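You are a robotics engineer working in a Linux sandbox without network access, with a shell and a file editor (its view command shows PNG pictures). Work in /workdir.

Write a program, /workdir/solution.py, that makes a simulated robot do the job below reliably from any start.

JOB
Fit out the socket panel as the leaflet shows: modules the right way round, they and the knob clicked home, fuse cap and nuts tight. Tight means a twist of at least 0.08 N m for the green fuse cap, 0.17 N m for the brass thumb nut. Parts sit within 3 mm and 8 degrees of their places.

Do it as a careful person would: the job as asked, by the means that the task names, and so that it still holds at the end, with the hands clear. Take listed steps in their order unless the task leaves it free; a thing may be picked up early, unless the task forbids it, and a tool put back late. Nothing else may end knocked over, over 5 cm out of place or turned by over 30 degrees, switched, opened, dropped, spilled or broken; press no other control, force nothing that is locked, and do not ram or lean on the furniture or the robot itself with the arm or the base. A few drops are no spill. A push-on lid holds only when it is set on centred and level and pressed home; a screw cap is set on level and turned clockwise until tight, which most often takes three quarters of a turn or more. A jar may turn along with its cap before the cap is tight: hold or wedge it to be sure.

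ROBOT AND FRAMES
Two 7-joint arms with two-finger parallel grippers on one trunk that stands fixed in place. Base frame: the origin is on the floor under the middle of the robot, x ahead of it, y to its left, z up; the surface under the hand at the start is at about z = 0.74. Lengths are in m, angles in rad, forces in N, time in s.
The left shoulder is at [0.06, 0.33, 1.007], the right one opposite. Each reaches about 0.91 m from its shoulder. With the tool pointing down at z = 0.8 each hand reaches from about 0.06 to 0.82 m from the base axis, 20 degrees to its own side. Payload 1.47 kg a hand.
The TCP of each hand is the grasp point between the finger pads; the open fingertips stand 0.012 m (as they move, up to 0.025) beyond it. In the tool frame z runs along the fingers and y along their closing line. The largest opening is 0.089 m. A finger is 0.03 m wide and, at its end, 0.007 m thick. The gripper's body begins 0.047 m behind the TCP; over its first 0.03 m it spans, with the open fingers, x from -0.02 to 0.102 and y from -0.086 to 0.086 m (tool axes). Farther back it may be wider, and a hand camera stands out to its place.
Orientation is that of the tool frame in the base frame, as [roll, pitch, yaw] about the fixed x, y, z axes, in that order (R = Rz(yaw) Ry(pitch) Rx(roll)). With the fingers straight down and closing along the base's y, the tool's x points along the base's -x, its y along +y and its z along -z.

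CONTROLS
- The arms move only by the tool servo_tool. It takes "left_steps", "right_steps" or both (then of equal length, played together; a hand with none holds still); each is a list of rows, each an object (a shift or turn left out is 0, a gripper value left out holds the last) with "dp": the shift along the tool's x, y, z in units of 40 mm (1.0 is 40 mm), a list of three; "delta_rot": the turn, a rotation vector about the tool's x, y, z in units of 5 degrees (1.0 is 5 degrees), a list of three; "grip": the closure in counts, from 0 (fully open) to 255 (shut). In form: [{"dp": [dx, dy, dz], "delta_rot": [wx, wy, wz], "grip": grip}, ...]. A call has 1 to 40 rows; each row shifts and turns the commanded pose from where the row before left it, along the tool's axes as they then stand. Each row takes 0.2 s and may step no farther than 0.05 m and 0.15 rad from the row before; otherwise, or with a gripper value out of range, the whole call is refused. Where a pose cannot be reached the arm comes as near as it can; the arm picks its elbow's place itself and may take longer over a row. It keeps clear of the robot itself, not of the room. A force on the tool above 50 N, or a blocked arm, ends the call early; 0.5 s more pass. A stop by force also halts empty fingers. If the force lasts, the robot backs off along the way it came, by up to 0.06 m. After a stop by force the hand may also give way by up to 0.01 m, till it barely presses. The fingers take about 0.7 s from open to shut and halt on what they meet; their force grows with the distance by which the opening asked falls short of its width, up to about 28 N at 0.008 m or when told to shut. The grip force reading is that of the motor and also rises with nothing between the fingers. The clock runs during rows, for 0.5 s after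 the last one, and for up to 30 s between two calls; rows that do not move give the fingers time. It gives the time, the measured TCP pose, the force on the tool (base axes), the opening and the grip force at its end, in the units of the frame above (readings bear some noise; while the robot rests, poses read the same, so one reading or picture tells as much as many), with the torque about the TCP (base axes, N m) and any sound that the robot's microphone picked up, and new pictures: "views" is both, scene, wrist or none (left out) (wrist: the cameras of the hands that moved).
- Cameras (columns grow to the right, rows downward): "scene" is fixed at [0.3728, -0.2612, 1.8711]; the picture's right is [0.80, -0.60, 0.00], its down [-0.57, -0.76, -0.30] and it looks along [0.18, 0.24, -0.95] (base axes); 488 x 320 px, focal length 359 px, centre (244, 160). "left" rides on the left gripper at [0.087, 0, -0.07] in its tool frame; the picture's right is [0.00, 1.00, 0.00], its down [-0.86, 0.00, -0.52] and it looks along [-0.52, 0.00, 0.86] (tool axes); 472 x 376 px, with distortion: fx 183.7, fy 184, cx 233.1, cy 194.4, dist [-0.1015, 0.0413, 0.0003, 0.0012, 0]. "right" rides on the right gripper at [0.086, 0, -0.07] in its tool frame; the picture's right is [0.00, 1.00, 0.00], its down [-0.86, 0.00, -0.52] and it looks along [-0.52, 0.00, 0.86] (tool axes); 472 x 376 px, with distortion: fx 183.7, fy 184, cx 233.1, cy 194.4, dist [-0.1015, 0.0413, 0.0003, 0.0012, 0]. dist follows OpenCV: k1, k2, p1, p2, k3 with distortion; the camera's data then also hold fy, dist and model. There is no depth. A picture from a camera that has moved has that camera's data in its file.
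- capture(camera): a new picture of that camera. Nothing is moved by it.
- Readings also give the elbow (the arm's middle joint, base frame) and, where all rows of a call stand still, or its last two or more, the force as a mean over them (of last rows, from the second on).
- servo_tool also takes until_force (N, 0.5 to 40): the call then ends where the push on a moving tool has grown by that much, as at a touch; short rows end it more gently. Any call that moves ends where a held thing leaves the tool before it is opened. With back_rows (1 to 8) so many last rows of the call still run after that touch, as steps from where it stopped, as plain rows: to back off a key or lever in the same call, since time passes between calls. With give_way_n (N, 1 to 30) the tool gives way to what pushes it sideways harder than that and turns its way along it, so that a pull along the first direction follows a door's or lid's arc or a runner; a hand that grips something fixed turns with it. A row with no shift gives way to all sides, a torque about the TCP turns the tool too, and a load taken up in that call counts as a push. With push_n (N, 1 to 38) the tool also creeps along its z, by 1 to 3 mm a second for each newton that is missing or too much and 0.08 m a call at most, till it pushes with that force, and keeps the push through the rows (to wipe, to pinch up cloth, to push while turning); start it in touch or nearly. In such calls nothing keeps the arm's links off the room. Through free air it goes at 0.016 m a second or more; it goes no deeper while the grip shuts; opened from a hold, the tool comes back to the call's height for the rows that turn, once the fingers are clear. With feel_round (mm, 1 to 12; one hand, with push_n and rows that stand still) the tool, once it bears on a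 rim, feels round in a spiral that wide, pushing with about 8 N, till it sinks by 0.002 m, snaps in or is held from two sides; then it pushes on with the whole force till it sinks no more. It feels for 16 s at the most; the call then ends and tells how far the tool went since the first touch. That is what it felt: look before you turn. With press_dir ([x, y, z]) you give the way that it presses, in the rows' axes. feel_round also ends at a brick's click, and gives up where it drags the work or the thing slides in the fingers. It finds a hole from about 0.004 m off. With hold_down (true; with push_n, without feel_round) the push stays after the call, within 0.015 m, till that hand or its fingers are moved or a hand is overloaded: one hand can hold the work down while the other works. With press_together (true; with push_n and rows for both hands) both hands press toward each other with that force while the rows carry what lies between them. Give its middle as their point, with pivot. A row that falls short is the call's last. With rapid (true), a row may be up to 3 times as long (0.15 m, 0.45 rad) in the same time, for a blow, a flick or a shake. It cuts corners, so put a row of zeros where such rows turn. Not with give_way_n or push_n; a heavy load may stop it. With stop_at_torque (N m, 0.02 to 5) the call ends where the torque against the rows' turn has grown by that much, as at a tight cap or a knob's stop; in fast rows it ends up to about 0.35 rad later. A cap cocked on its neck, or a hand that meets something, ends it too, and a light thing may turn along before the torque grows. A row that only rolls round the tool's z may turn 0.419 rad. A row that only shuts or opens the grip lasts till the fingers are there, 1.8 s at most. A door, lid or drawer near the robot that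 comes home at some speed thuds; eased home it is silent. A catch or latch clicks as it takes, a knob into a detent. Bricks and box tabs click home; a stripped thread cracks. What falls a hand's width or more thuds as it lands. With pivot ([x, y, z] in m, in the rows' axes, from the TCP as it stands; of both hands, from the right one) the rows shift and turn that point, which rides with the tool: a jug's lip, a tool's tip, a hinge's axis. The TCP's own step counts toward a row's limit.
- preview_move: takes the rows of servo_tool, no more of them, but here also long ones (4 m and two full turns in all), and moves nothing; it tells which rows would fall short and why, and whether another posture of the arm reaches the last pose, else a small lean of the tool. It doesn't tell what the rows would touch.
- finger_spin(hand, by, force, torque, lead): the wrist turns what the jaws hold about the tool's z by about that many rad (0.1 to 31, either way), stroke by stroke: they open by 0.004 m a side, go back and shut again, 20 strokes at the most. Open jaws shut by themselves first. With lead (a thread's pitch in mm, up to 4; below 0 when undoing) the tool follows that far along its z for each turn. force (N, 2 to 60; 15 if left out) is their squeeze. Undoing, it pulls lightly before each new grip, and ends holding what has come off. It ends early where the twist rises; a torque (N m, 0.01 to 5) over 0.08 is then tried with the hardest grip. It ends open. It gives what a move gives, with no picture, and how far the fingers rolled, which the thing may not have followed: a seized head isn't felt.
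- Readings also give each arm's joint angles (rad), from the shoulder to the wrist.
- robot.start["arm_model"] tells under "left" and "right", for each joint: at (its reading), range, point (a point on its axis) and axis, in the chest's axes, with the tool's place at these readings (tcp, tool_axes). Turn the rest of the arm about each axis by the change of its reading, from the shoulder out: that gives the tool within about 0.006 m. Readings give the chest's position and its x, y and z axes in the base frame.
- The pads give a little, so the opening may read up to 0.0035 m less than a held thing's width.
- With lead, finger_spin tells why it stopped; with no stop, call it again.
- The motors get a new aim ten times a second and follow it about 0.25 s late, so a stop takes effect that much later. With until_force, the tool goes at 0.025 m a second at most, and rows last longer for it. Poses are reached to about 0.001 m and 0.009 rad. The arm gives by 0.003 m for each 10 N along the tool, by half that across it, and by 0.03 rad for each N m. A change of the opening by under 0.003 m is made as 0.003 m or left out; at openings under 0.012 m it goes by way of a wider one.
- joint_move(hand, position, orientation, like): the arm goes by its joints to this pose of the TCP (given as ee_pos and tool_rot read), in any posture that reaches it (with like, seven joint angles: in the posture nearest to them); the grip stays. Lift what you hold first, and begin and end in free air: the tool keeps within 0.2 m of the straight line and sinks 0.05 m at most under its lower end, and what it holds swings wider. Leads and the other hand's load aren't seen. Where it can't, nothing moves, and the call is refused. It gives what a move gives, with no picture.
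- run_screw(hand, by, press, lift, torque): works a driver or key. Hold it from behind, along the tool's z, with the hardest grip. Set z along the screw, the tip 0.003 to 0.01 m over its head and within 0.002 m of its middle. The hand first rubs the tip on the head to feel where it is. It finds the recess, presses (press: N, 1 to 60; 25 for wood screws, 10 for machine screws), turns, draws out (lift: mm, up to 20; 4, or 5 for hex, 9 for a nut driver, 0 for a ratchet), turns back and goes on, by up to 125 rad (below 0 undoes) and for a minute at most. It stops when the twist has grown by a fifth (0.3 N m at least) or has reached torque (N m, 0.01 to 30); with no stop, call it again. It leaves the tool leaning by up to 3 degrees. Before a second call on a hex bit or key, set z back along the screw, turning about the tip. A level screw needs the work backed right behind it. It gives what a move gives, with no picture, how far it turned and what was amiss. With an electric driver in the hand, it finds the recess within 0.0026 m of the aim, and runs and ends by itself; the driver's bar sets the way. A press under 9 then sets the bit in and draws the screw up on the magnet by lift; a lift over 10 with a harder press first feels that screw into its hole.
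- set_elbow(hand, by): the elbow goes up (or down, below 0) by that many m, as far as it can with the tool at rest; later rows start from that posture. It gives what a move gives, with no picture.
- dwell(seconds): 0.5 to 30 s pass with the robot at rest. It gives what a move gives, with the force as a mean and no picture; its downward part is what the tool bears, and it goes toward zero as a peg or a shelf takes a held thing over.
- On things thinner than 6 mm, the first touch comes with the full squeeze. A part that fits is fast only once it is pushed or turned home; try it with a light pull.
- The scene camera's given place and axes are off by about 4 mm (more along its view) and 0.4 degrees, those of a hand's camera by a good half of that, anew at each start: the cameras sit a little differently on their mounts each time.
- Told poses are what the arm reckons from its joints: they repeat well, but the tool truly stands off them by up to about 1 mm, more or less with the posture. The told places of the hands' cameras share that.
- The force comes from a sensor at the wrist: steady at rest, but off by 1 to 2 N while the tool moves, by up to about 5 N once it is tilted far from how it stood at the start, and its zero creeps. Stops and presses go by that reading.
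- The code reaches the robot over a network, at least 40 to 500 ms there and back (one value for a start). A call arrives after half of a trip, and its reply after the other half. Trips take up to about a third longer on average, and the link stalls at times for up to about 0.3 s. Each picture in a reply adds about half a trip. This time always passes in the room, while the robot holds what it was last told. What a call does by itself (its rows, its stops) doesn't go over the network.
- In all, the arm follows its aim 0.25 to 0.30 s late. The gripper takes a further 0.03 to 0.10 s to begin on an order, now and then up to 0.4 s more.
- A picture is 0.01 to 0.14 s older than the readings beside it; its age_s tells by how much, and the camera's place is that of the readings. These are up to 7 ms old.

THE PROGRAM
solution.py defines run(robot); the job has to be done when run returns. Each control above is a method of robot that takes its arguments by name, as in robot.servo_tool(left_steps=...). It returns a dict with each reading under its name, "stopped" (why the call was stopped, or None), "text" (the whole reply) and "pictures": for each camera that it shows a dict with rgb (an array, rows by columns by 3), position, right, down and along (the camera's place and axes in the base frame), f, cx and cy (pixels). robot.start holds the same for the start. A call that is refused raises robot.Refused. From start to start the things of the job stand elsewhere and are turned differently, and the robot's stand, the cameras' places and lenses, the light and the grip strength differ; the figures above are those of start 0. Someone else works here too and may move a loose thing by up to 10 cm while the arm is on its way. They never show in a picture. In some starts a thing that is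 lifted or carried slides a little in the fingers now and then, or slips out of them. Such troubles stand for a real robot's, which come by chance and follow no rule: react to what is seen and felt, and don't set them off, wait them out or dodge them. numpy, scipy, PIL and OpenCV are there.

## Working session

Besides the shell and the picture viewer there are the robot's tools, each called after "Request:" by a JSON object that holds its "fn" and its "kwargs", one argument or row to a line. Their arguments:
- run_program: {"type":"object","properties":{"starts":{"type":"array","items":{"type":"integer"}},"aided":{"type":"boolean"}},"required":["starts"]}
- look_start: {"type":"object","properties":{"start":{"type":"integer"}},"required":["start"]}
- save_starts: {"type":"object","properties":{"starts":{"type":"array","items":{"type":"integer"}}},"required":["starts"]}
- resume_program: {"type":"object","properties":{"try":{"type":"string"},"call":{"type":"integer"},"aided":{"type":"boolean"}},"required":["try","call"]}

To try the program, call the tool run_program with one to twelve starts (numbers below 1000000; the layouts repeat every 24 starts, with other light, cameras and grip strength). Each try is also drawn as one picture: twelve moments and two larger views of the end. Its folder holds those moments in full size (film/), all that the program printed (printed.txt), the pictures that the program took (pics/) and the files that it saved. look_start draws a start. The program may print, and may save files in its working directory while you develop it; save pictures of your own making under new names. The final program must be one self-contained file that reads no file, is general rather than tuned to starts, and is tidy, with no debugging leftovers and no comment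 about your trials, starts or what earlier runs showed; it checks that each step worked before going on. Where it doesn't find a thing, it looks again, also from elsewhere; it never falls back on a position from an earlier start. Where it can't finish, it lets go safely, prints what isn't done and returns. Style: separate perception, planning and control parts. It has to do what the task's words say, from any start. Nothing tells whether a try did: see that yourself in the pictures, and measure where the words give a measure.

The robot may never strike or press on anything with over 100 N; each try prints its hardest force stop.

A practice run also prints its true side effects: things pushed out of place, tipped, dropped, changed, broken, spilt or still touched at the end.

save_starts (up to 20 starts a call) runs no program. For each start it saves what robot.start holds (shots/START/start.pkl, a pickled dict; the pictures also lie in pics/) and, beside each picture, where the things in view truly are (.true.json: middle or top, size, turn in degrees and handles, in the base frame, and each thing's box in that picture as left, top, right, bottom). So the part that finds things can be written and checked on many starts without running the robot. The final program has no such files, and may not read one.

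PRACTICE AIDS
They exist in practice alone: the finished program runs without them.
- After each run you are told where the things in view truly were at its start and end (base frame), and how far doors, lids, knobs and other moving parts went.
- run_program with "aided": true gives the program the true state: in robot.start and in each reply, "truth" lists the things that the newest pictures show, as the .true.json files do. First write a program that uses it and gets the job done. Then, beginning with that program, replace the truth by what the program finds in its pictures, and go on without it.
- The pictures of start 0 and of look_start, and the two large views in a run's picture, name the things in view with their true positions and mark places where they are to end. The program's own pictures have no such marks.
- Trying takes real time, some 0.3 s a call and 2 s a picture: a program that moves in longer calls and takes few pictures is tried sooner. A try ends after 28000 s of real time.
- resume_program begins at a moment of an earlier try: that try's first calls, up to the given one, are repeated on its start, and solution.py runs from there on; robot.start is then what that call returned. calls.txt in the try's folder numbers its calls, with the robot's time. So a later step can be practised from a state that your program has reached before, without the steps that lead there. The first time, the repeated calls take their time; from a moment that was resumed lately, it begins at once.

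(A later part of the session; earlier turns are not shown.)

View /workdir/v/a.png

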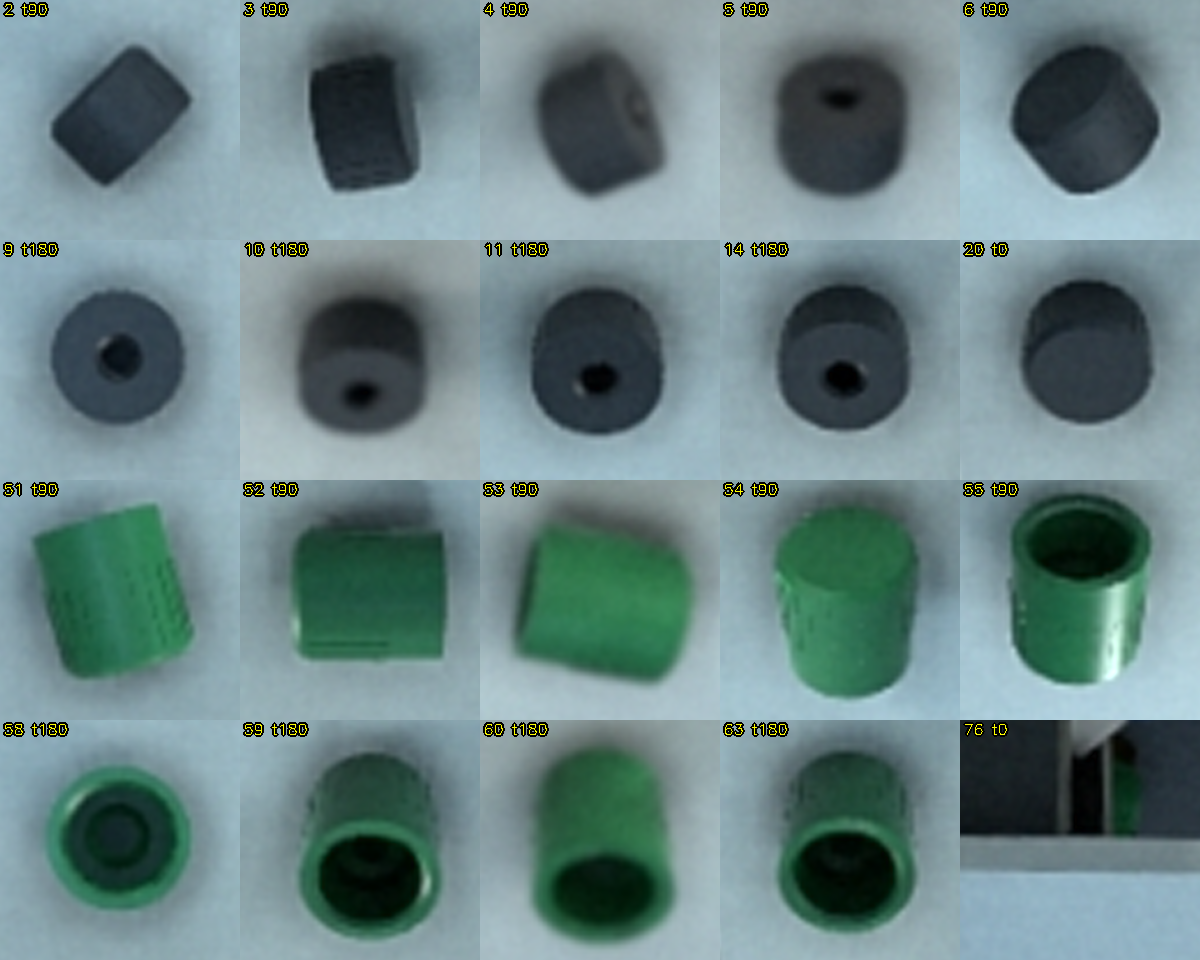

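```bash
cd /workdir; wc -l src/*.py dev.py; cat src/10_head.py src/15_things.py
```

```text
  195 src/10_head.py
  134 src/15_things.py
   34 src/17_hand.py
  197 src/20_view.py
   91 src/25_panel.py
  237 src/27_parts.py
   87 src/29_bench.py
  374 src/30_plan.py
  166 src/40_control.py
  422 src/50_job.py
   99 dev.py
 2036 total
"""Fits out the socket panel as its leaflet shows.

The file has five parts: the shapes of the things, perception, planning, control, and the job itself.
Lengths are in metres. A thing's own frame has its origin in the middle of its foot and z up; on the
panel, x points to the row of wide bays and y to the end with the fuse holder. The mark of a module
lies on its own +x side, so a fitted module has the axes of the panel.
"""
import copy
from dataclasses import dataclass, field

import cv2
import numpy as np
from scipy import ndimage
from scipy.optimize import least_squares
from scipy.spatial import ConvexHull
from scipy.spatial.transform import Rotation

MM = 0.001
DEG = np.pi / 180
EX, EY, EZ = np.eye(3)
TABLE_Z = 0.74


# ======================================================================================================
# Geometry and shapes
# ======================================================================================================

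def unit(v):
    v = np.asarray(v, float)
    return v / np.maximum(np.linalg.norm(v, axis=-1, keepdims=True), 1e-12)


def wrap(angle):
    return (angle + np.pi) % (2 * np.pi) - np.pi


def turn(vector):
    """The rotation matrix of a rotation vector."""
    return cv2.Rodrigues(np.asarray(vector, float))[0]


def turn_vector(matrix):
    return Rotation.from_matrix(matrix).as_rotvec()


def turn_onto(a, b):
    """The smallest rotation that takes direction a onto direction b."""
    axis = np.cross(a, b)
    return turn(unit(axis) * np.arctan2(np.linalg.norm(axis), a @ b))


def angle_between(a, b):
    return float(np.arccos(np.clip(unit(a) @ unit(b), -1, 1)))


def heading(v):
    return float(np.arctan2(v[1], v[0]))


class Pose:
    """A rigid transform: rotation matrix R and position p."""

    def __init__(self, R=None, p=(0, 0, 0)):
        self.R = np.eye(3) if R is None else np.asarray(R, float)
        self.p = np.asarray(p, float)

    def __call__(self, points):
        return np.asarray(points, float) @ self.R.T + self.p

    def __mul__(self, other):
        return Pose(self.R @ other.R, self(other.p))

    def inverse(self):
        return Pose(self.R.T, -self.R.T @ self.p)

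    def shifted(self, by):
        return Pose(self.R, self.p + by)

    def turned(self, R, about):
        return Pose(R @ self.R, about + R @ (self.p - about))


def level_pose(x, y, z, yaw=0.0):
    return Pose(turn(yaw * EZ), (x, y, z))


class Solid:
    """A convex body, given by its corners."""

    def __init__(self, corners):
        self.corners = np.asarray(corners, float)
        self.hull = ConvexHull(self.corners)
        self.planes = np.unique(self.hull.equations.round(7), axis=0)

    def creases(self):
        """Yields the ends of each edge and the normals of the two faces that meet in it."""
        hull = self.hull
        for face, neighbours in enumerate(hull.neighbors):
            for k, other in enumerate(neighbours):
                normals = hull.equations[[face, other], :3]
                if other > face and normals[0] @ normals[1] < 0.9999:
                    yield self.corners[np.delete(hull.simplices[face], k)], normals

    def hides(self, points, eye):
        """Which of the points the body hides from the eye."""
        depth = points @ self.planes[:, :3].T + self.planes[:, 3] + 0.3 * MM
        rate = (eye - points) @ self.planes[:, :3].T
        cross = -depth / np.where(np.abs(rate) < 1e-9, 1e-9, rate)
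        enters = np.where(rate < 0, cross, 0).max(axis=1)
        leaves = np.where(rate >= 0, cross, 1).min(axis=1)
        return np.maximum(enters, 0) < np.minimum(leaves, 1)


def rectangle(size_x, size_y, z, x=0.0, y=0.0):
    """The corners of a level rectangle, anticlockwise; sizes are given in mm, as in all shapes."""
    signs = [(1, 1), (-1, 1), (-1, -1), (1, -1)]
    return np.array([(x + a * size_x / 2, y + b * size_y / 2, z) for a, b in signs]) * MM


def circle(diameter, z, x=0.0, y=0.0, count=24):
    a = np.arange(count) * 2 * np.pi / count
    return np.stack([x + diameter / 2 * np.cos(a), y + diameter / 2 * np.sin(a), np.full(count, z)], axis=1) * MM


def block(size_x, size_y, low, high, x=0.0, y=0.0):
    return Solid(np.vstack([rectangle(size_x, size_y, z, x, y) for z in (low, high)]))


def cylinder(diameter, low, high, x=0.0, y=0.0):
    return Solid(np.vstack([circle(diameter, z, x, y) for z in (low, high)]))


def surface_points(solids, spacing):
    """Points all over the faces of the solids."""
    points = []
    for solid in solids:
        for a, b, c in solid.corners[solid.hull.simplices]:
            count = int(max(np.linalg.norm(b - a), np.linalg.norm(c - a), np.linalg.norm(c - b)) / spacing) + 1
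            i, j = np.triu_indices(count + 1)
            points.append(a + np.outer(j - i, b - a) / count + np.outer(i, c - a) / count)
    points = np.vstack(points)
    return points[np.unique(np.rint(points / spacing * 1.5), axis=0, return_index=True)[1]]


class Shape:
    """Convex solids, with outlines drawn on their upper faces, as the points along their edges.

    An outline is a loop of corners and a shade: -1 where its inside is darker than what surrounds it,
    +1 where it is lighter, 0 where either may be.
    """

    def __init__(self, solids, outlines=(), spacing=2.5 * MM, edges=None):
        self.solids = list(solids)
        self.corners = np.vstack([solid.corners for solid in self.solids])
        self.low, self.high = self.corners.min(axis=0), self.corners.max(axis=0)
        self.centre = (self.low + self.high) / 2
        if edges is None:
            rows = []
            for solid in self.solids:
                for ends, normals in solid.creases():
                    rows += self._sample(ends, normals, 0, spacing)
            for loop, shade in outlines:
                for ends in zip(loop, np.roll(loop, -1, axis=0)):
                    rows += self._sample(ends, (EZ, EZ), shade, spacing)
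            edges = [np.array(column) for column in zip(*rows)]
        self.points, self.along, self.face_a, self.face_b, self.shade = edges
        bend = (self.face_a * self.face_b).sum(axis=1)
        self.rounded = (bend > 0.9) & (bend < 0.99999)

    @staticmethod
    def _sample(ends, normals, shade, spacing):
        a, b = ends
        count = max(1, round(np.linalg.norm(b - a) / spacing))
        return [(a + (b - a) * (k + 0.5) / count, unit(b - a), *normals, shade) for k in range(count)]

    @classmethod
    def joined(cls, members, near, radius):
        """One shape of several shapes at their poses, with only the edges within radius of a point."""
        solids = [Solid(pose(solid.corners)) for shape, pose in members for solid in shape.solids]
        edges = [(pose(s.points), s.along @ pose.R.T, s.face_a @ pose.R.T, s.face_b @ pose.R.T, s.shade)
                 for s, pose in members]
        edges = [np.concatenate(column) for column in zip(*edges)]
        keep = np.linalg.norm(edges[0] - near, axis=1) < radius
        return cls(solids, edges=[column[keep] for column in edges])

    def seen_from(self, eye):
        """The indices of the edge points that show from the eye, which is given in the shape's frame."""
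        sight = unit(eye - self.points)
        a, b = (sight * self.face_a).sum(axis=1), (sight * self.face_b).sum(axis=1)
        index = np.flatnonzero(np.where(self.rounded, a * b < 0, np.maximum(a, b) > 0.12))
        if len(self.solids) > 1:
            for solid in self.solids:
                index = index[~solid.hides(self.points[index], eye)]
        return index

@dataclass(eq=False)
class Kind:
    """A kind of part.

    colour is in units of the bench top's. marks are the discs (x, y, diameter, shade) on its face, at
    height face. While it is being fitted, the fingers must stay grip_height over its foot.
    """
    name: str
    solids: list
    colour: tuple
    grip_height: float
    marks: list = ()
    face: float = 0.0
    windows: list = ()
    round: bool = False

    def __post_init__(self):
        outlines = [(circle(size, self.face, x, y, 12), shade) for x, y, size, shade in self.marks if size > 5]
        outlines += [(loop, 0) for loop in self.windows]
        self.shape = Shape(self.solids, outlines, spacing=(4 if self.windows else 2) * MM)
        self.body = Shape(self.solids[:1])
        self.size = self.body.high - self.body.low
        self.skin = surface_points(self.solids[:1], (12 if self.windows else 8) * MM)


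def switch(name, colour):
    rocker = np.vstack([rectangle(24, 15, 31), rectangle(24, 15, 33.4) + np.outer([-1, 1, 1, -1], 1.5 * MM * EZ)])
    return Kind(name, [block(32, 22, 0, 31), Solid(rocker)], colour, 19, [(7, 0, 6.5, -1)], 32.6)


PANEL_HEIGHT, BAY_DEPTH, PLATE_THICKNESS = 30, 16, 8
WIDE_ROW, NARROW_ROW = 33.5, -33.5
COLUMNS = [142.5 - 57 * k for k in range(6)]
STUDS = [(x, y) for y in (-190, 190) for x in (NARROW_ROW, WIDE_ROW)]
BAYS = ([rectangle(42.8, 42.8, PANEL_HEIGHT, WIDE_ROW, y) for y in COLUMNS[1:]]
        + [rectangle(32.8, 22.8, PANEL_HEIGHT, NARROW_ROW, y) for y in COLUMNS[:1] + COLUMNS[2:]]
        + [circle(18.6, PANEL_HEIGHT, NARROW_ROW, COLUMNS[1])])
PANEL = Shape([block(138, 420, 0, PANEL_HEIGHT), cylinder(18.4, PANEL_HEIGHT, 48, WIDE_ROW, COLUMNS[0])],
              [(loop, -1) for loop in BAYS], spacing=3 * MM)
PANEL_FITTINGS = Shape([cylinder(6, PANEL_HEIGHT, 50, x, y) for x, y in STUDS]
                       + [block(24, 464, 0, 8), block(12, 36, 0, 22, 30, -226)])
RACK = Shape([block(160, 9, 0, 12, 42, y) for y in (-113, 113)] + [block(12, 220, 0, 6, 42)])

WHITE, CREAM = (1.25, 1.23, 1.22), (1.16, 1.08, 0.9)
MODULE_BODY = block(42, 42, 0, 32)
DIAL = [(r * np.cos(a), r * np.sin(a), 2.2, 1) for a in np.arange(-135, 136, 27) * DEG for r in (14.7, 17.3)]
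PORTS = [(x, y, 5, -0.5) for x in (3.5, -7.5) for y in (-5, 0, 5)]
STUD_HOLES = [circle(7, PLATE_THICKNESS, 0, y, 8) for y in (-190, 190)]

SOCKET = Kind("socket", [MODULE_BODY], WHITE, 19, [(10, 0, 8, -1), (-8, 9, 5.6, -1), (-8, -9, 5.6, -1)], 32)
CHARGER = Kind("charger", [MODULE_BODY], (0.38, 0.43, 0.55), 19, PORTS + [(14, 0, 5, 1)], 32)
TIMER = Kind("timer", [MODULE_BODY, cylinder(6, 32, 42)], (0.23, 0.4, 0.68), 19, DIAL, 32)
WHITE_SWITCH = switch("white switch", WHITE)
RED_SWITCH = switch("red switch", (0.82, 0.24, 0.24))
PILOT = Kind("pilot light", [Solid(np.vstack([circle(18, 0), circle(18, 29.5), circle(12, 33)]))],
             (1.0, 0.6, 0.24), 18.5, round=True)
KNOB = Kind("timer knob", [cylinder(24, 0, 16)], (0.26, 0.28, 0.32), 3, round=True)
FUSE = Kind("fuse", [cylinder(6, 0, 32)], (1.05, 1.03, 1.0), 20.5, round=True)
FUSE_STAND = Kind("fuse stand", [block(40, 40, 0, 14), cylinder(6, 14, 36)], (0.78, 0.62, 0.42), 3)
FUSE_IN_STAND = Pose(p=4 * MM * EZ)
CAP = Kind("fuse cap", [cylinder(24.8, 0, 27.5)], (0.22, 0.54, 0.34), 12, round=True)
NUT = Kind("thumb nut", [cylinder(24.8, 0, 13)], (0.68, 0.55, 0.19), 3, round=True)
NARROW_PLATE = Kind("narrow plate", [block(46, 410, 0, PLATE_THICKNESS)], CREAM, 1, windows=(
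    [rectangle(34, 24, PLATE_THICKNESS, 0, y) for y in COLUMNS[:1] + COLUMNS[2:]]
    + [circle(20, PLATE_THICKNESS, 0, COLUMNS[1])] + STUD_HOLES))
WIDE_PLATE = Kind("wide plate", [block(56, 410, 0, PLATE_THICKNESS)], CREAM, 1, windows=(
    [rectangle(44, 44, PLATE_THICKNESS, 0, y) for y in COLUMNS[1:]]
    + [circle(28, PLATE_THICKNESS, 0, COLUMNS[0])] + STUD_HOLES))
PLATES = (NARROW_PLATE, WIDE_PLATE)


@dataclass(eq=False)
class Part:
    """A part where it was last seen; sure tells that its way round is known."""
    kind: Kind
    pose: Pose
    match: float = 1.0
    sure: bool = False
    views: list = field(default_factory=list)

    @property
    def centre(self):
        return self.pose(self.kind.body.centre)

    @property
    def corners(self):
        return self.pose(self.kind.shape.corners)

    @property
    def upright(self):
        return self.pose.R[2, 2] > 0.9


@dataclass(eq=False)
class Seat:
    """A place of the leaflet, in mm in the panel's frame.

    The part's foot passes rim on its way in and ends at foot; within entered of that it has found its way.
    A thread has so many turns of this pitch, and is tight at this torque.
    """
    kind: Kind
    x: float
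    y: float
    foot: float
    rim: float
    entered: float
    fastening: str
    torque: float = 0.0
    pitch: float = 0.0
    turns: int = 0

    @property
    def pose(self):
        return Pose(p=np.array([self.x, self.y, self.foot]) * MM)

    def __str__(self):
        return f"the {self.kind.name} at {self.y:.0f} mm in the {'wide' if self.x > 0 else 'narrow'} row"


def bay(kind, row, column):
    return Seat(kind, row, COLUMNS[column], PANEL_HEIGHT - BAY_DEPTH, PANEL_HEIGHT, 12, "click")


LEAFLET = ([bay(SOCKET, WIDE_ROW, column) for column in (2, 3, 4)]
           + [bay(CHARGER, WIDE_ROW, 5), bay(TIMER, WIDE_ROW, 1)]
           + [bay(WHITE_SWITCH, NARROW_ROW, column) for column in (5, 4, 3, 2)]
           + [bay(PILOT, NARROW_ROW, 1), bay(RED_SWITCH, NARROW_ROW, 0)]
           + [Seat(KNOB, WIDE_ROW, COLUMNS[1], 47, 56, 6, "click"),
              Seat(FUSE, WIDE_ROW, COLUMNS[0], 30, 48, 9, "loose"),
              Seat(CAP, WIDE_ROW, COLUMNS[0], 39, 62, 7.5, "thread", 0.08, 2, 3),
              Seat(NARROW_PLATE, NARROW_ROW, 0, 30, 50, 2.5, "loose"),
              Seat(WIDE_PLATE, WIDE_ROW, 0, 30, 67, 2.5, "loose")]
           + [Seat(NUT, x, y, 38, 50, 14, "thread", 0.17, 0.8, 6) for x, y in STUDS])
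```

```bash
cd /workdir; cat src/17_hand.py src/20_view.py
```

```text
FULL_OPENING = 0.0887


def fingertip(opening):
    """How far the fingertips stand beyond the TCP at this opening."""
    return float(np.interp(opening / MM, [0, 10, 30, 40, 51, 61, 75, 89],
                           [24.5, 25.4, 25.3, 24.3, 23.0, 21.4, 17.4, 12.4])) * MM


def finger_solids(opening, _known={}):
    """The fingers and their links in the tool's frame."""
    key = round(opening / MM * 2)
    if key not in _known:
        gap, tip = key / 4, fingertip(opening) / MM
        _known[key] = []
        for side in (-1, 1):
            link = [rectangle(32, 20, tip - 42, 0, side * (gap + 10)), rectangle(40, 50, -47, 0, side * 40)]
            _known[key] += [block(30, 7, tip - 18, tip, 0, side * (gap + 3.5)),
                            block(30, 14, tip - 42, tip - 18, 0, side * (gap + 7)), Solid(np.vstack(link))]
    return _known[key]


HAND_BODY = surface_points([block(44, 172, -77, -47), block(48, 56, -100, -47, 82), block(80, 130, -150, -77),
                            cylinder(100, -300, -150)], 22 * MM)


def finger_points(opening, _known={}):
    key = round(opening / MM)
    if key not in _known:
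        solids = finger_solids(key * MM)
        edges = Shape(solids[0:2] + solids[3:5], spacing=5 * MM)
        _known[key] = np.vstack([edges.points, edges.corners, solids[2].corners, solids[5].corners])
    return _known[key]

# ======================================================================================================
# Perception
# ======================================================================================================

HAND_ROW = 328  # below this row a hand camera sees only the gripper's body


def sample(image, pixels):
    """The image's values at the pixels, interpolated; zero outside of it."""
    flat = np.ascontiguousarray(pixels, np.float32).reshape(-1, 2)
    count = len(flat)
    padded = np.zeros((count // 1024 + 1, 1024, 2), np.float32)
    padded.reshape(-1, 2)[:count] = flat
    values = cv2.remap(image, padded, None, cv2.INTER_LINEAR).reshape(-1, *image.shape[2:])
    return values[:count].reshape(pixels.shape[:-1] + image.shape[2:])


class View:
    """A picture with its camera. The mount is the camera's error of place and axes, in its own frame."""

    def __init__(self, picture, mount=None, tool=None, opening=None):
        u, _, vt = np.linalg.svd(np.column_stack([picture[k] for k in ("right", "down", "along")]))
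        self.told = Pose(u @ vt, picture["position"])
        self.focal = np.array([picture["f"], picture.get("fy", picture["f"])], float)
        self.middle = np.array([picture["cx"], picture["cy"]], float) - 0.5
        self.dist = np.asarray(picture.get("dist", np.zeros(5)), float)
        self.image = np.asarray(picture["rgb"], np.float32)
        self.fingers = [] if tool is None else [(solid, tool) for solid in finger_solids(opening)]
        self.tool, self.screens = tool, self.fingers
        self.set_mount(np.zeros(6) if mount is None else mount)
        smooth = cv2.GaussianBlur(self.image, (0, 0), 0.6)
        self.slope_u = cv2.Scharr(smooth, -1, 1, 0) / 32
        self.slope_v = cv2.Scharr(smooth, -1, 0, 1) / 32
        self.noise = float(np.percentile(np.sqrt((self.slope_u ** 2 + self.slope_v ** 2).mean(axis=2)), 40))
        self._ridges = self._colours = self._open = None

    def set_mount(self, mount):
        self.pose = self.told * Pose(turn(mount[3:]), mount[:3])
        self.eye = self.pose.p

    def project(self, points):
        local = (np.asarray(points, float) - self.eye) @ self.pose.R
        depth = np.maximum(local[..., 2], 1e-3)
        x, y = np.clip(local[..., 0] / depth, -3, 3), np.clip(local[..., 1] / depth, -3, 3)
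        k1, k2, p1, p2, k3 = self.dist
        r2 = x * x + y * y
        radial = 1 + r2 * (k1 + r2 * (k2 + r2 * k3))
        bent = np.stack([x * radial + 2 * p1 * x * y + p2 * (r2 + 2 * x * x),
                         y * radial + 2 * p2 * x * y + p1 * (r2 + 2 * y * y)], axis=-1)
        return self.middle + self.focal * bent

    def outline(self, points):
        return cv2.convexHull(np.rint(self.project(points)).astype(np.int32))

    def pixel_size(self, points):
        return np.linalg.norm(points - self.eye, axis=-1) / self.focal[0]

    def inside(self, pixels, border=3):
        height, width = self.image.shape[:2]
        u, v = pixels[..., 0], pixels[..., 1]
        return (u > border) & (v > border) & (u < width - 1 - border) & (v < height - 1 - border)

    def behind(self, shapes):
        """The same view, knowing that these shapes at their poses hide what lies behind them."""
        view = copy.copy(self)
        view.screens = self.screens + [(solid, pose) for shape, pose in shapes for solid in shape.solids]
        return view

    def shows(self, points, pixels):
        """Which of the points are in the picture and not hidden by the camera's own hand or a known thing."""
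        shown = self.inside(pixels)
        if self.tool is not None:
            shown &= pixels[..., 1] < HAND_ROW
        for solid, pose in self.screens:
            back = pose.inverse()
            shown &= ~solid.hides(back(points), back(self.eye))
        return shown

    def open_area(self):
        """An image that is 1 where the camera's own hand does not cover the picture."""
        if self._open is None:
            self._open = np.ones(self.image.shape[:2], np.float32)
            if self.tool is not None:
                self._open[HAND_ROW:] = 0
                for solid, pose in self.fingers:
                    cv2.fillConvexPoly(self._open, self.outline(pose(solid.corners)), 0)
                self._open = cv2.erode(self._open, np.ones((13, 13), np.uint8))
        return self._open

    def colours(self, evened=False):
        """The picture in units of the bench top's colour; if evened, with the soft shadows on it taken out."""
        if self._colours is None:
            pixels = self.project(Grid(15 * MM, (0.3, -0.45), (0.85, 0.5)).at_height(TABLE_Z))
            values = sample(self.image, pixels)[sample(self.open_area(), pixels) > 0.99]
            if len(values) < 20:
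                values = self.image[::8, ::8].reshape(-1, 3)
            low, high = np.percentile(values.mean(axis=1), [55, 90])
            bench = np.median(values[(values.mean(axis=1) >= low) & (values.mean(axis=1) <= high)], axis=0)
            colours = self.image / np.maximum(bench, 1)
            light = colours.mean(axis=2)
            bare = (np.ptp(colours, axis=2) < 0.13 * light) & (light > 0.6) & (light < 1.12) & (self.open_area() > 0)
            share, shade = (cv2.GaussianBlur(np.float32(a), (0, 0), 20) for a in (bare, bare * light))
            self._colours = colours, (share + 0.1) / (shade + 0.095)
        colours, gain = self._colours
        return colours * gain[..., None] if evened else colours

    def ridges(self, soft):
        """The structure tensor of the picture, scaled to about 1 on the crest of every clear edge."""
        if self._ridges is None:
            u, v = self.slope_u, self.slope_v
            tensor = np.dstack([(u * u).mean(axis=2), (u * v).mean(axis=2), (v * v).mean(axis=2)])
            peak = cv2.dilate(tensor[..., 0] + tensor[..., 2], np.ones((3, 3), np.uint8))
            tensor /= (peak + (2.2 * self.noise) ** 2)[..., None]
            self._ridges = tensor, cv2.GaussianBlur(tensor, (0, 0), 0.8)
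        return self._ridges[soft]

    def edge_strength(self, pixels, normals, soft=False):
        tensor = sample(self.ridges(soft), pixels)
        a, b = normals[..., 0], normals[..., 1]
        return tensor[..., 0] * a * a + 2 * tensor[..., 1] * a * b + tensor[..., 2] * b * b

    def nearest_edges(self, pixels, normals, shade, reach):
        """For each pixel, how far along its normal the best fitting edge lies, and how clear that is."""
        steps = np.arange(-np.ceil(2 * reach) - 1, np.ceil(2 * reach) + 2) / 2
        line = pixels[:, None] + steps[:, None] * normals[:, None]
        slope = (sample(self.slope_u, line) * normals[:, None, :1]
                 + sample(self.slope_v, line) * normals[:, None, 1:])
        size = np.sqrt((slope ** 2).mean(axis=2))
        size[slope.mean(axis=2) * shade[:, None] < 0] = 0
        before, here, after = size[:, :-2], size[:, 1:-1], size[:, 2:]
        clear = here ** 2 / (here ** 2 + (3 * self.noise) ** 2) * ((here >= before) & (here > after))
        merit = clear * (here / (here.max(axis=1, keepdims=True) + 1e-6)) ** 0.3
        merit *= np.exp(-0.5 * (steps[1:-1] / reach) ** 2)
        pick = np.arange(len(pixels)), merit.argmax(axis=1)
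        curve = np.minimum(before[pick] - 2 * here[pick] + after[pick], -1e-6)
        offset = steps[1:-1][pick[1]] + np.clip(0.25 * (before[pick] - after[pick]) / curve, -0.25, 0.25)
        return offset, clear[pick]


def edges_in_view(shape, pose, view):
    """The shape's edge points that the view shows: their places, pixels, normals in the picture and shades."""
    index = shape.seen_from(pose.inverse()(view.eye))
    points = pose(shape.points[index])
    pixels = view.project(points)
    shown = view.shows(points, pixels)
    index, points, pixels = index[shown], points[shown], pixels[shown]
    along = unit(view.project(points + 0.2 * MM * shape.along[index] @ pose.R.T) - pixels)
    return points, pixels, np.stack([along[:, 1], -along[:, 0]], axis=1), shape.shade[index]


def slide_search(shape, pose, views, radius, step=2 * MM, ways=(EX, EY)):
    """Slides the pose along the ways, by up to radius; gives the best match of edges and the pose where it is."""
    shifts = np.mgrid[(slice(-radius, radius + 1e-6, step),) * len(ways)].reshape(len(ways), -1).T
    shifts = shifts[np.linalg.norm(shifts, axis=1) <= radius * 1.1]
    total, count = np.zeros(len(shifts)), 3
    for view in views:
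        points, pixels, normals, _ = edges_in_view(shape, pose, view)
        if len(points):
            rate = np.stack([view.project(points + MM * way) - pixels for way in ways]) / MM
            total += view.edge_strength(pixels + np.tensordot(shifts, rate, 1), normals, soft=True).sum(axis=1)
            count += len(points)
    return total.max() / count, pose.shifted(shifts[total.argmax()] @ np.array(ways))


def fit_pose(shape, pose, views, spread, reaches=(3, 2, 1.5, 1.2), axes=np.eye(3)):
    """Moves the pose until the shape's edges lie on those of the views.

    spread is how far the pose may be off, in three shifts and three turns along the given axes.
    """
    moved = np.zeros(6)
    for reach in reaches:
        centre = pose(shape.centre)
        matrix, vector = np.diag(1 / np.square(spread)), -moved / np.square(spread)
        for view in views:
            points, pixels, normals, shade = edges_in_view(shape, pose, view)
            if len(points) == 0:
                continue
            offset, clear = view.nearest_edges(pixels, normals, shade, reach)
            rate = np.stack([((view.project(points + 0.1 * MM * axis) - pixels) * normals).sum(axis=1)
                             for axis in axes.T], axis=1) / (0.1 * MM)
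            rate = np.hstack([rate, np.cross((points - centre) @ axes, rate)])
            weight = clear / (1 + (offset / (0.5 * reach)) ** 2) ** 2
            matrix = matrix + rate.T @ (rate * weight[:, None])
            vector = vector + rate.T @ (weight * offset)
        step = np.linalg.solve(matrix, vector)
        moved += step
        pose = pose.turned(turn(axes @ step[3:]), centre).shifted(axes @ step[:3])
    return pose


def edge_match(shape, pose, views):
    """The share, from 0 to 1, of the shape's edges that the views bear out."""
    strengths = [view.edge_strength(*edges_in_view(shape, pose, view)[1:3]) for view in views]
    strengths = np.concatenate(strengths + [[]])
    return float(strengths.sum() / (len(strengths) + 3))
```

```bash
cd /workdir; cat src/27_parts.py
```

```text
GOOD_MATCH, FAIR_MATCH = 0.32, 0.22


def colour_traits(colours):
    logs = np.log(np.asarray(colours) + 0.03)
    return np.stack([logs[..., 0] - logs[..., 1], logs[..., 2] - logs[..., 1], logs.mean(axis=-1)], axis=-1)


def likeness(kind, colours):
    """How much the colours, from 0 to 1, are those of the kind."""
    own = colour_traits(kind.colour)
    off = colour_traits(colours) - own
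    tint = np.linalg.norm(off[..., :2], axis=-1) / (0.06 + 0.25 * np.linalg.norm(own[:2]))
    shade = np.minimum(off[..., 2], 0) / 0.13 if kind.colour == WHITE else off[..., 2] / 0.35
    return np.exp(-0.5 * (tint ** 2 + shade ** 2))


def likeness_at(kind, view, pixels):
    return likeness(kind, sample(view.colours(evened=kind.colour == WHITE), pixels))


def best_views(point, views, count=3):
    """The views that show the point largest."""
    showing = [view for view in views if view.inside(view.project(point), 12)
               and view.shows(point[None], view.project(point[None]))[0]]
    return sorted(showing, key=lambda view: view.pixel_size(point))[:count]


def sightings(kind, views, grid, floor):
    """The places on the grid, best first, where a patch of the kind's colour and size lies over the floor."""
    points = grid.at_height(floor + 0.7 * kind.size[2])
    total, weights = np.zeros(grid.shape), np.full(grid.shape, 0.02)
    for view in views:
        pixels = view.project(points)
        weight = (sample(view.open_area(), pixels) > 0.99) * (MM / view.pixel_size(points)) ** 2
        total += weight * likeness_at(kind, view, pixels)
        weights += weight
    patches = ndimage.white_tophat(total / weights, size=round(0.07 / grid.cell))
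    patches = ndimage.gaussian_filter(patches, kind.size[:2].mean() / 4 / grid.cell)
    peaks = (patches == ndimage.maximum_filter(patches, size=round(0.022 / grid.cell))) & (patches > 0.1)
    return points[peaks][np.argsort(-patches[peaks])]


def resting(kind, R, centre, floor):
    """The pose of a part that is turned by R and rests on the floor, with its middle over centre."""
    p = centre - R @ kind.body.centre
    return Pose(R, (p[0], p[1], floor - (kind.body.corners @ R[2]).min()))


def rests(kind):
    """The turns that give the kind's plain body all its different looks on a level top."""
    steps = np.arange(0, 180, 10) * DEG
    square = abs(kind.size[0] - kind.size[1]) < MM
    standing = [turn(yaw * EZ) for yaw in (steps[:1] if kind.round else steps[:9] if square else steps)]
    if kind is FUSE_STAND:
        return standing
    return standing + [turn(yaw * EZ) @ turn(np.pi / 2 * EX) for yaw in steps]


def ways_round(kind):
    """The turns about its middle that leave the kind's plain body much the same."""
    if kind in (NUT, FUSE, FUSE_STAND, CAP, KNOB):
        return [np.eye(3)]
    if kind.round:
        return [np.eye(3), turn(np.pi * EX)]
    return [Q for Q in Rotation.create_group("O").as_matrix().round()
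            if np.abs(np.abs(Q) @ kind.size - kind.size).max() < 3 * MM]


def colour_match(kind, pose, views):
    """How much, from 0 to 1, the part's upper side has the kind's colour."""
    points = pose(kind.body.centre + (kind.body.points - kind.body.centre) * 0.75)
    points = points[points[:, 2] >= np.percentile(points[:, 2], 70) - 0.1 * MM]
    values = []
    for view in views:
        pixels = view.project(points)
        values.append(likeness_at(kind, view, pixels[view.shows(points, pixels)]))
    values = np.concatenate(values + [[]])
    return float(values.sum() / (len(values) + 1))


def face_evidence(kind, pose, views):
    """Above 0 where the views show the marks on the part's face, below 0 where they show it without them."""
    xy = np.mgrid[-20:21, -20:21].reshape(2, -1).T
    xy = xy[(np.abs(xy) <= kind.size[:2] / MM / 2 - 2.5).all(axis=1)]
    pattern = sum(shade * np.clip(0.5 + (size / 2 - np.linalg.norm(xy - (x, y), axis=1)) / 2.5, 0, 1)
                  for x, y, size, shade in kind.marks)
    points = pose(np.c_[xy, np.full(len(xy), kind.face)] * MM)
    middle, evidence = points.mean(axis=0), 0.0
    channel = 0 if kind is RED_SWITCH else 1  # a dark dot on red shows in the red channel alone
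    for view in views:
        facing = unit(view.eye - middle) @ pose.R[:, 2]
        pixels = view.project(points)
        shown = view.shows(points, pixels)
        if facing > 0.3 and shown.mean() > 0.8:
            wanted, seen = pattern[shown], sample(view.colours(), pixels[shown])[:, channel]
            agreement = np.cov(wanted, seen)[0, 1] / wanted.std() / np.hypot(seen.std(), 0.025)
            evidence += (agreement - 0.35) * min(1.0, facing * (1.3 * MM / view.pixel_size(middle)) ** 2)
    return evidence


def outline_misfit(kind, pose, view):
    """By how many pixels one end of a coloured part is blunter or sharper than its shape would show."""
    drawn = view.project(pose(kind.shape.corners))
    spans = [np.arange(low - 3, high + 3, 0.25) for low, high in zip(drawn.min(axis=0), drawn.max(axis=0))]
    pixels = np.dstack(np.meshgrid(*spans))
    seen = pixels[ndimage.binary_opening(likeness_at(kind, view, pixels) > 0.2, iterations=2)]
    if len(seen) == 0:
        return 0.0
    ways = circle(2000, 0, count=32)[:, :2].T
    gaps = np.fft.rfft((seen @ ways).max(axis=0) - (drawn @ ways).max(axis=0)) / 16
    return float(np.linalg.norm(gaps[3:8:2]))


def settle(kind, pose, views, shape=None):
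    shape = shape or kind.shape
    return fit_pose(shape, pose, views, level_spread(2 * MM, 5 * DEG), (2.5, 1.5, 1.2))


def orient(part):
    """Decides from the part's views which way round it is; face down only once all other faces look blank."""
    kind, floor = part.kind, part.pose(part.kind.body.corners)[:, 2].min()
    views = best_views(part.centre, part.views, 8)
    options = []
    for Q in ways_round(kind):
        pose = settle(kind, resting(kind, part.pose.R @ Q, part.centre, floor), views[:3])
        if kind.marks:
            evidence = -0.25 if pose.R[2, 2] < -0.5 else face_evidence(kind, pose, views) + 0.02 * pose.R[2, 2]
        else:
            evidence = -sum(outline_misfit(kind, pose, view) * (0.8 * MM / view.pixel_size(part.centre)) ** 2
                            for view in views[:3]) / 3
        options.append((evidence, pose))
    options.sort(key=lambda option: -option[0])
    part.pose = options[0][1]
    lead = options[0][0] - options[1][0] if len(options) > 1 else np.inf
    part.sure = lead > 0.2 and (options[0][0] > 0.2 or not kind.marks)


def part_match(kind, pose, views):
    return edge_match(kind.body, pose, views) * np.sqrt(colour_match(kind, pose, views))


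def examine(kind, place, views, floor):
    """The part of this kind that best explains what the views show at the place."""
    near = best_views(place, views)
    if not near:
        return None
    tries = [slide_search(kind.body, resting(kind, R, place, floor), near, 9 * MM, 1.5 * MM) for R in rests(kind)]
    tries.sort(key=lambda t: -t[0])
    poses = [settle(kind, pose, near, kind.body) for _, pose in tries[:4]]
    matches = [part_match(kind, pose, near) for pose in poses]
    return Part(kind, poses[int(np.argmax(matches))], max(matches), views=list(views))


def find_plate(kind, views, floors):
    """The plate of this kind, lying on one of the floors, or None."""
    rough = find_slab(views, lambda c: likeness(kind, c), kind.shape, kind.windows, floors[0] + kind.size[2])
    near = best_views(rough.p + floors[0] * EZ, views, 5)
    poses = [settle_slab(kind.shape, rough.shifted(floor * EZ).turned(turn(yaw * EZ), rough.p), near)
             for floor in floors for yaw in (0, np.pi)]
    matches = [edge_match(kind.shape, pose, near) for pose in poses]
    return Part(kind, poses[int(np.argmax(matches))], max(matches), True) if max(matches) > 0.33 else None


def find_again(part, view):
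    """Fits the part anew, near where it was; tells whether the view shows it there."""
    kind, views = part.kind, [view]
    shape = kind.shape if part.sure else kind.body

    def merit(pose):
        marks = face_evidence(kind, pose, views) if kind.marks and part.sure else 0
        moved = np.linalg.norm(pose(shape.centre) - part.pose(shape.centre))
        return edge_match(shape, pose, views) + 0.3 * marks - 5 * moved + (colour_match(kind, pose, views) > 0.08)

    if kind in PLATES:
        pose = settle_slab(kind.shape, part.pose, views)
        there = edge_match(kind.shape, pose, views) > 0.4
    else:
        turns = (0,) if kind.round and part.upright else (-12, -6, 0, 6, 12)
        starts = [slide_search(shape, part.pose.turned(turn(yaw * DEG * EZ), part.centre), views, 20 * MM, 1.2 * MM)[1]
                  for yaw in turns]
        pose = max((settle(kind, start, views, shape) for start in starts + [part.pose]), key=merit)
        edges = max(edge_match(kind.body, pose, views), edge_match(shape, pose, views))
        there = edges > 0.35 and colour_match(kind, pose, views) > 0.08
        if kind.round and part.upright:
            pose = Pose(part.pose.R, pose.p)
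    if there:
        part.pose = pose
        part.views.append(view)
    return there


def find_held(kind, expected, view):
    """The pose of a held part, which may have slid along the pads; a plate may also have turned between them."""
    if kind is FUSE:  # its metal ends hardly show between the fingers
        return expected
    axes, middle = view.tool.R, expected(kind.body.centre)
    shifts, turns = ((2, 0.4, 0.5), (0.4, 2, 0.4)) if kind in PLATES else ((2, 0.3, 0.01), (0.01, 0.01, 0.01))
    start = slide_search(kind.shape, expected, [view], 8 * MM, MM, axes[:, :1].T)[1]
    pose = fit_pose(kind.shape, start, [view], np.r_[np.multiply(shifts, MM), np.multiply(turns, DEG)], axes=axes)
    aside = axes[:, 0] @ (pose(kind.body.centre) - middle)
    if aside > 2.5 * MM and kind not in PLATES:  # a part that has slid toward the fingertips shows in the same place
        sight = unit(middle - view.eye)
        pose = pose.shifted(-aside * sight / (sight @ axes[:, 0]))
    return pose


def clutter_heights(views, known, grid):
    """How high things reach that are neither the bench top nor among the known shapes."""
    masks = []
    for view in views:
        traits = colour_traits(cv2.GaussianBlur(view.colours(), (0, 0), 1))
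        edges = np.sqrt((view.slope_u ** 2 + view.slope_v ** 2).mean(axis=2)) > 5 * view.noise
        mask = np.uint8((np.linalg.norm(traits[..., :2], axis=2) > 0.13) | (traits[..., 2] < -0.8) | edges)
        explained = np.zeros_like(mask)
        for shape, pose in known:
            for solid in shape.solids:
                cv2.fillConvexPoly(explained, view.outline(pose(solid.corners)), 1)
        mask[cv2.dilate(explained, np.ones((7, 7), np.uint8)) > 0] = 0
        masks.append(cv2.morphologyEx(mask, cv2.MORPH_CLOSE, np.ones((13, 13), np.uint8)).astype(np.float32))
    heights, step = np.full(grid.shape, TABLE_Z), 12 * MM
    solid = np.ones(grid.shape, bool)
    for level in range(16):
        points = grid.at_height(TABLE_Z + (level + 0.5) * step)[solid]
        seen, covered = np.zeros(len(points)), np.zeros(len(points))
        for view, mask in zip(views, masks):
            pixels = view.project(points)
            shown = (sample(view.open_area(), pixels) > 0.99) * (MM / view.pixel_size(points)) ** 2
            seen += shown
            covered += shown * sample(mask, pixels)
        solid[solid] = (covered >= 0.75 * seen) & ((seen > 0) | (level > 0))
        heights[solid] += step
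        if not solid.any():
            break
    return np.where(solid, 1.05, heights)
```

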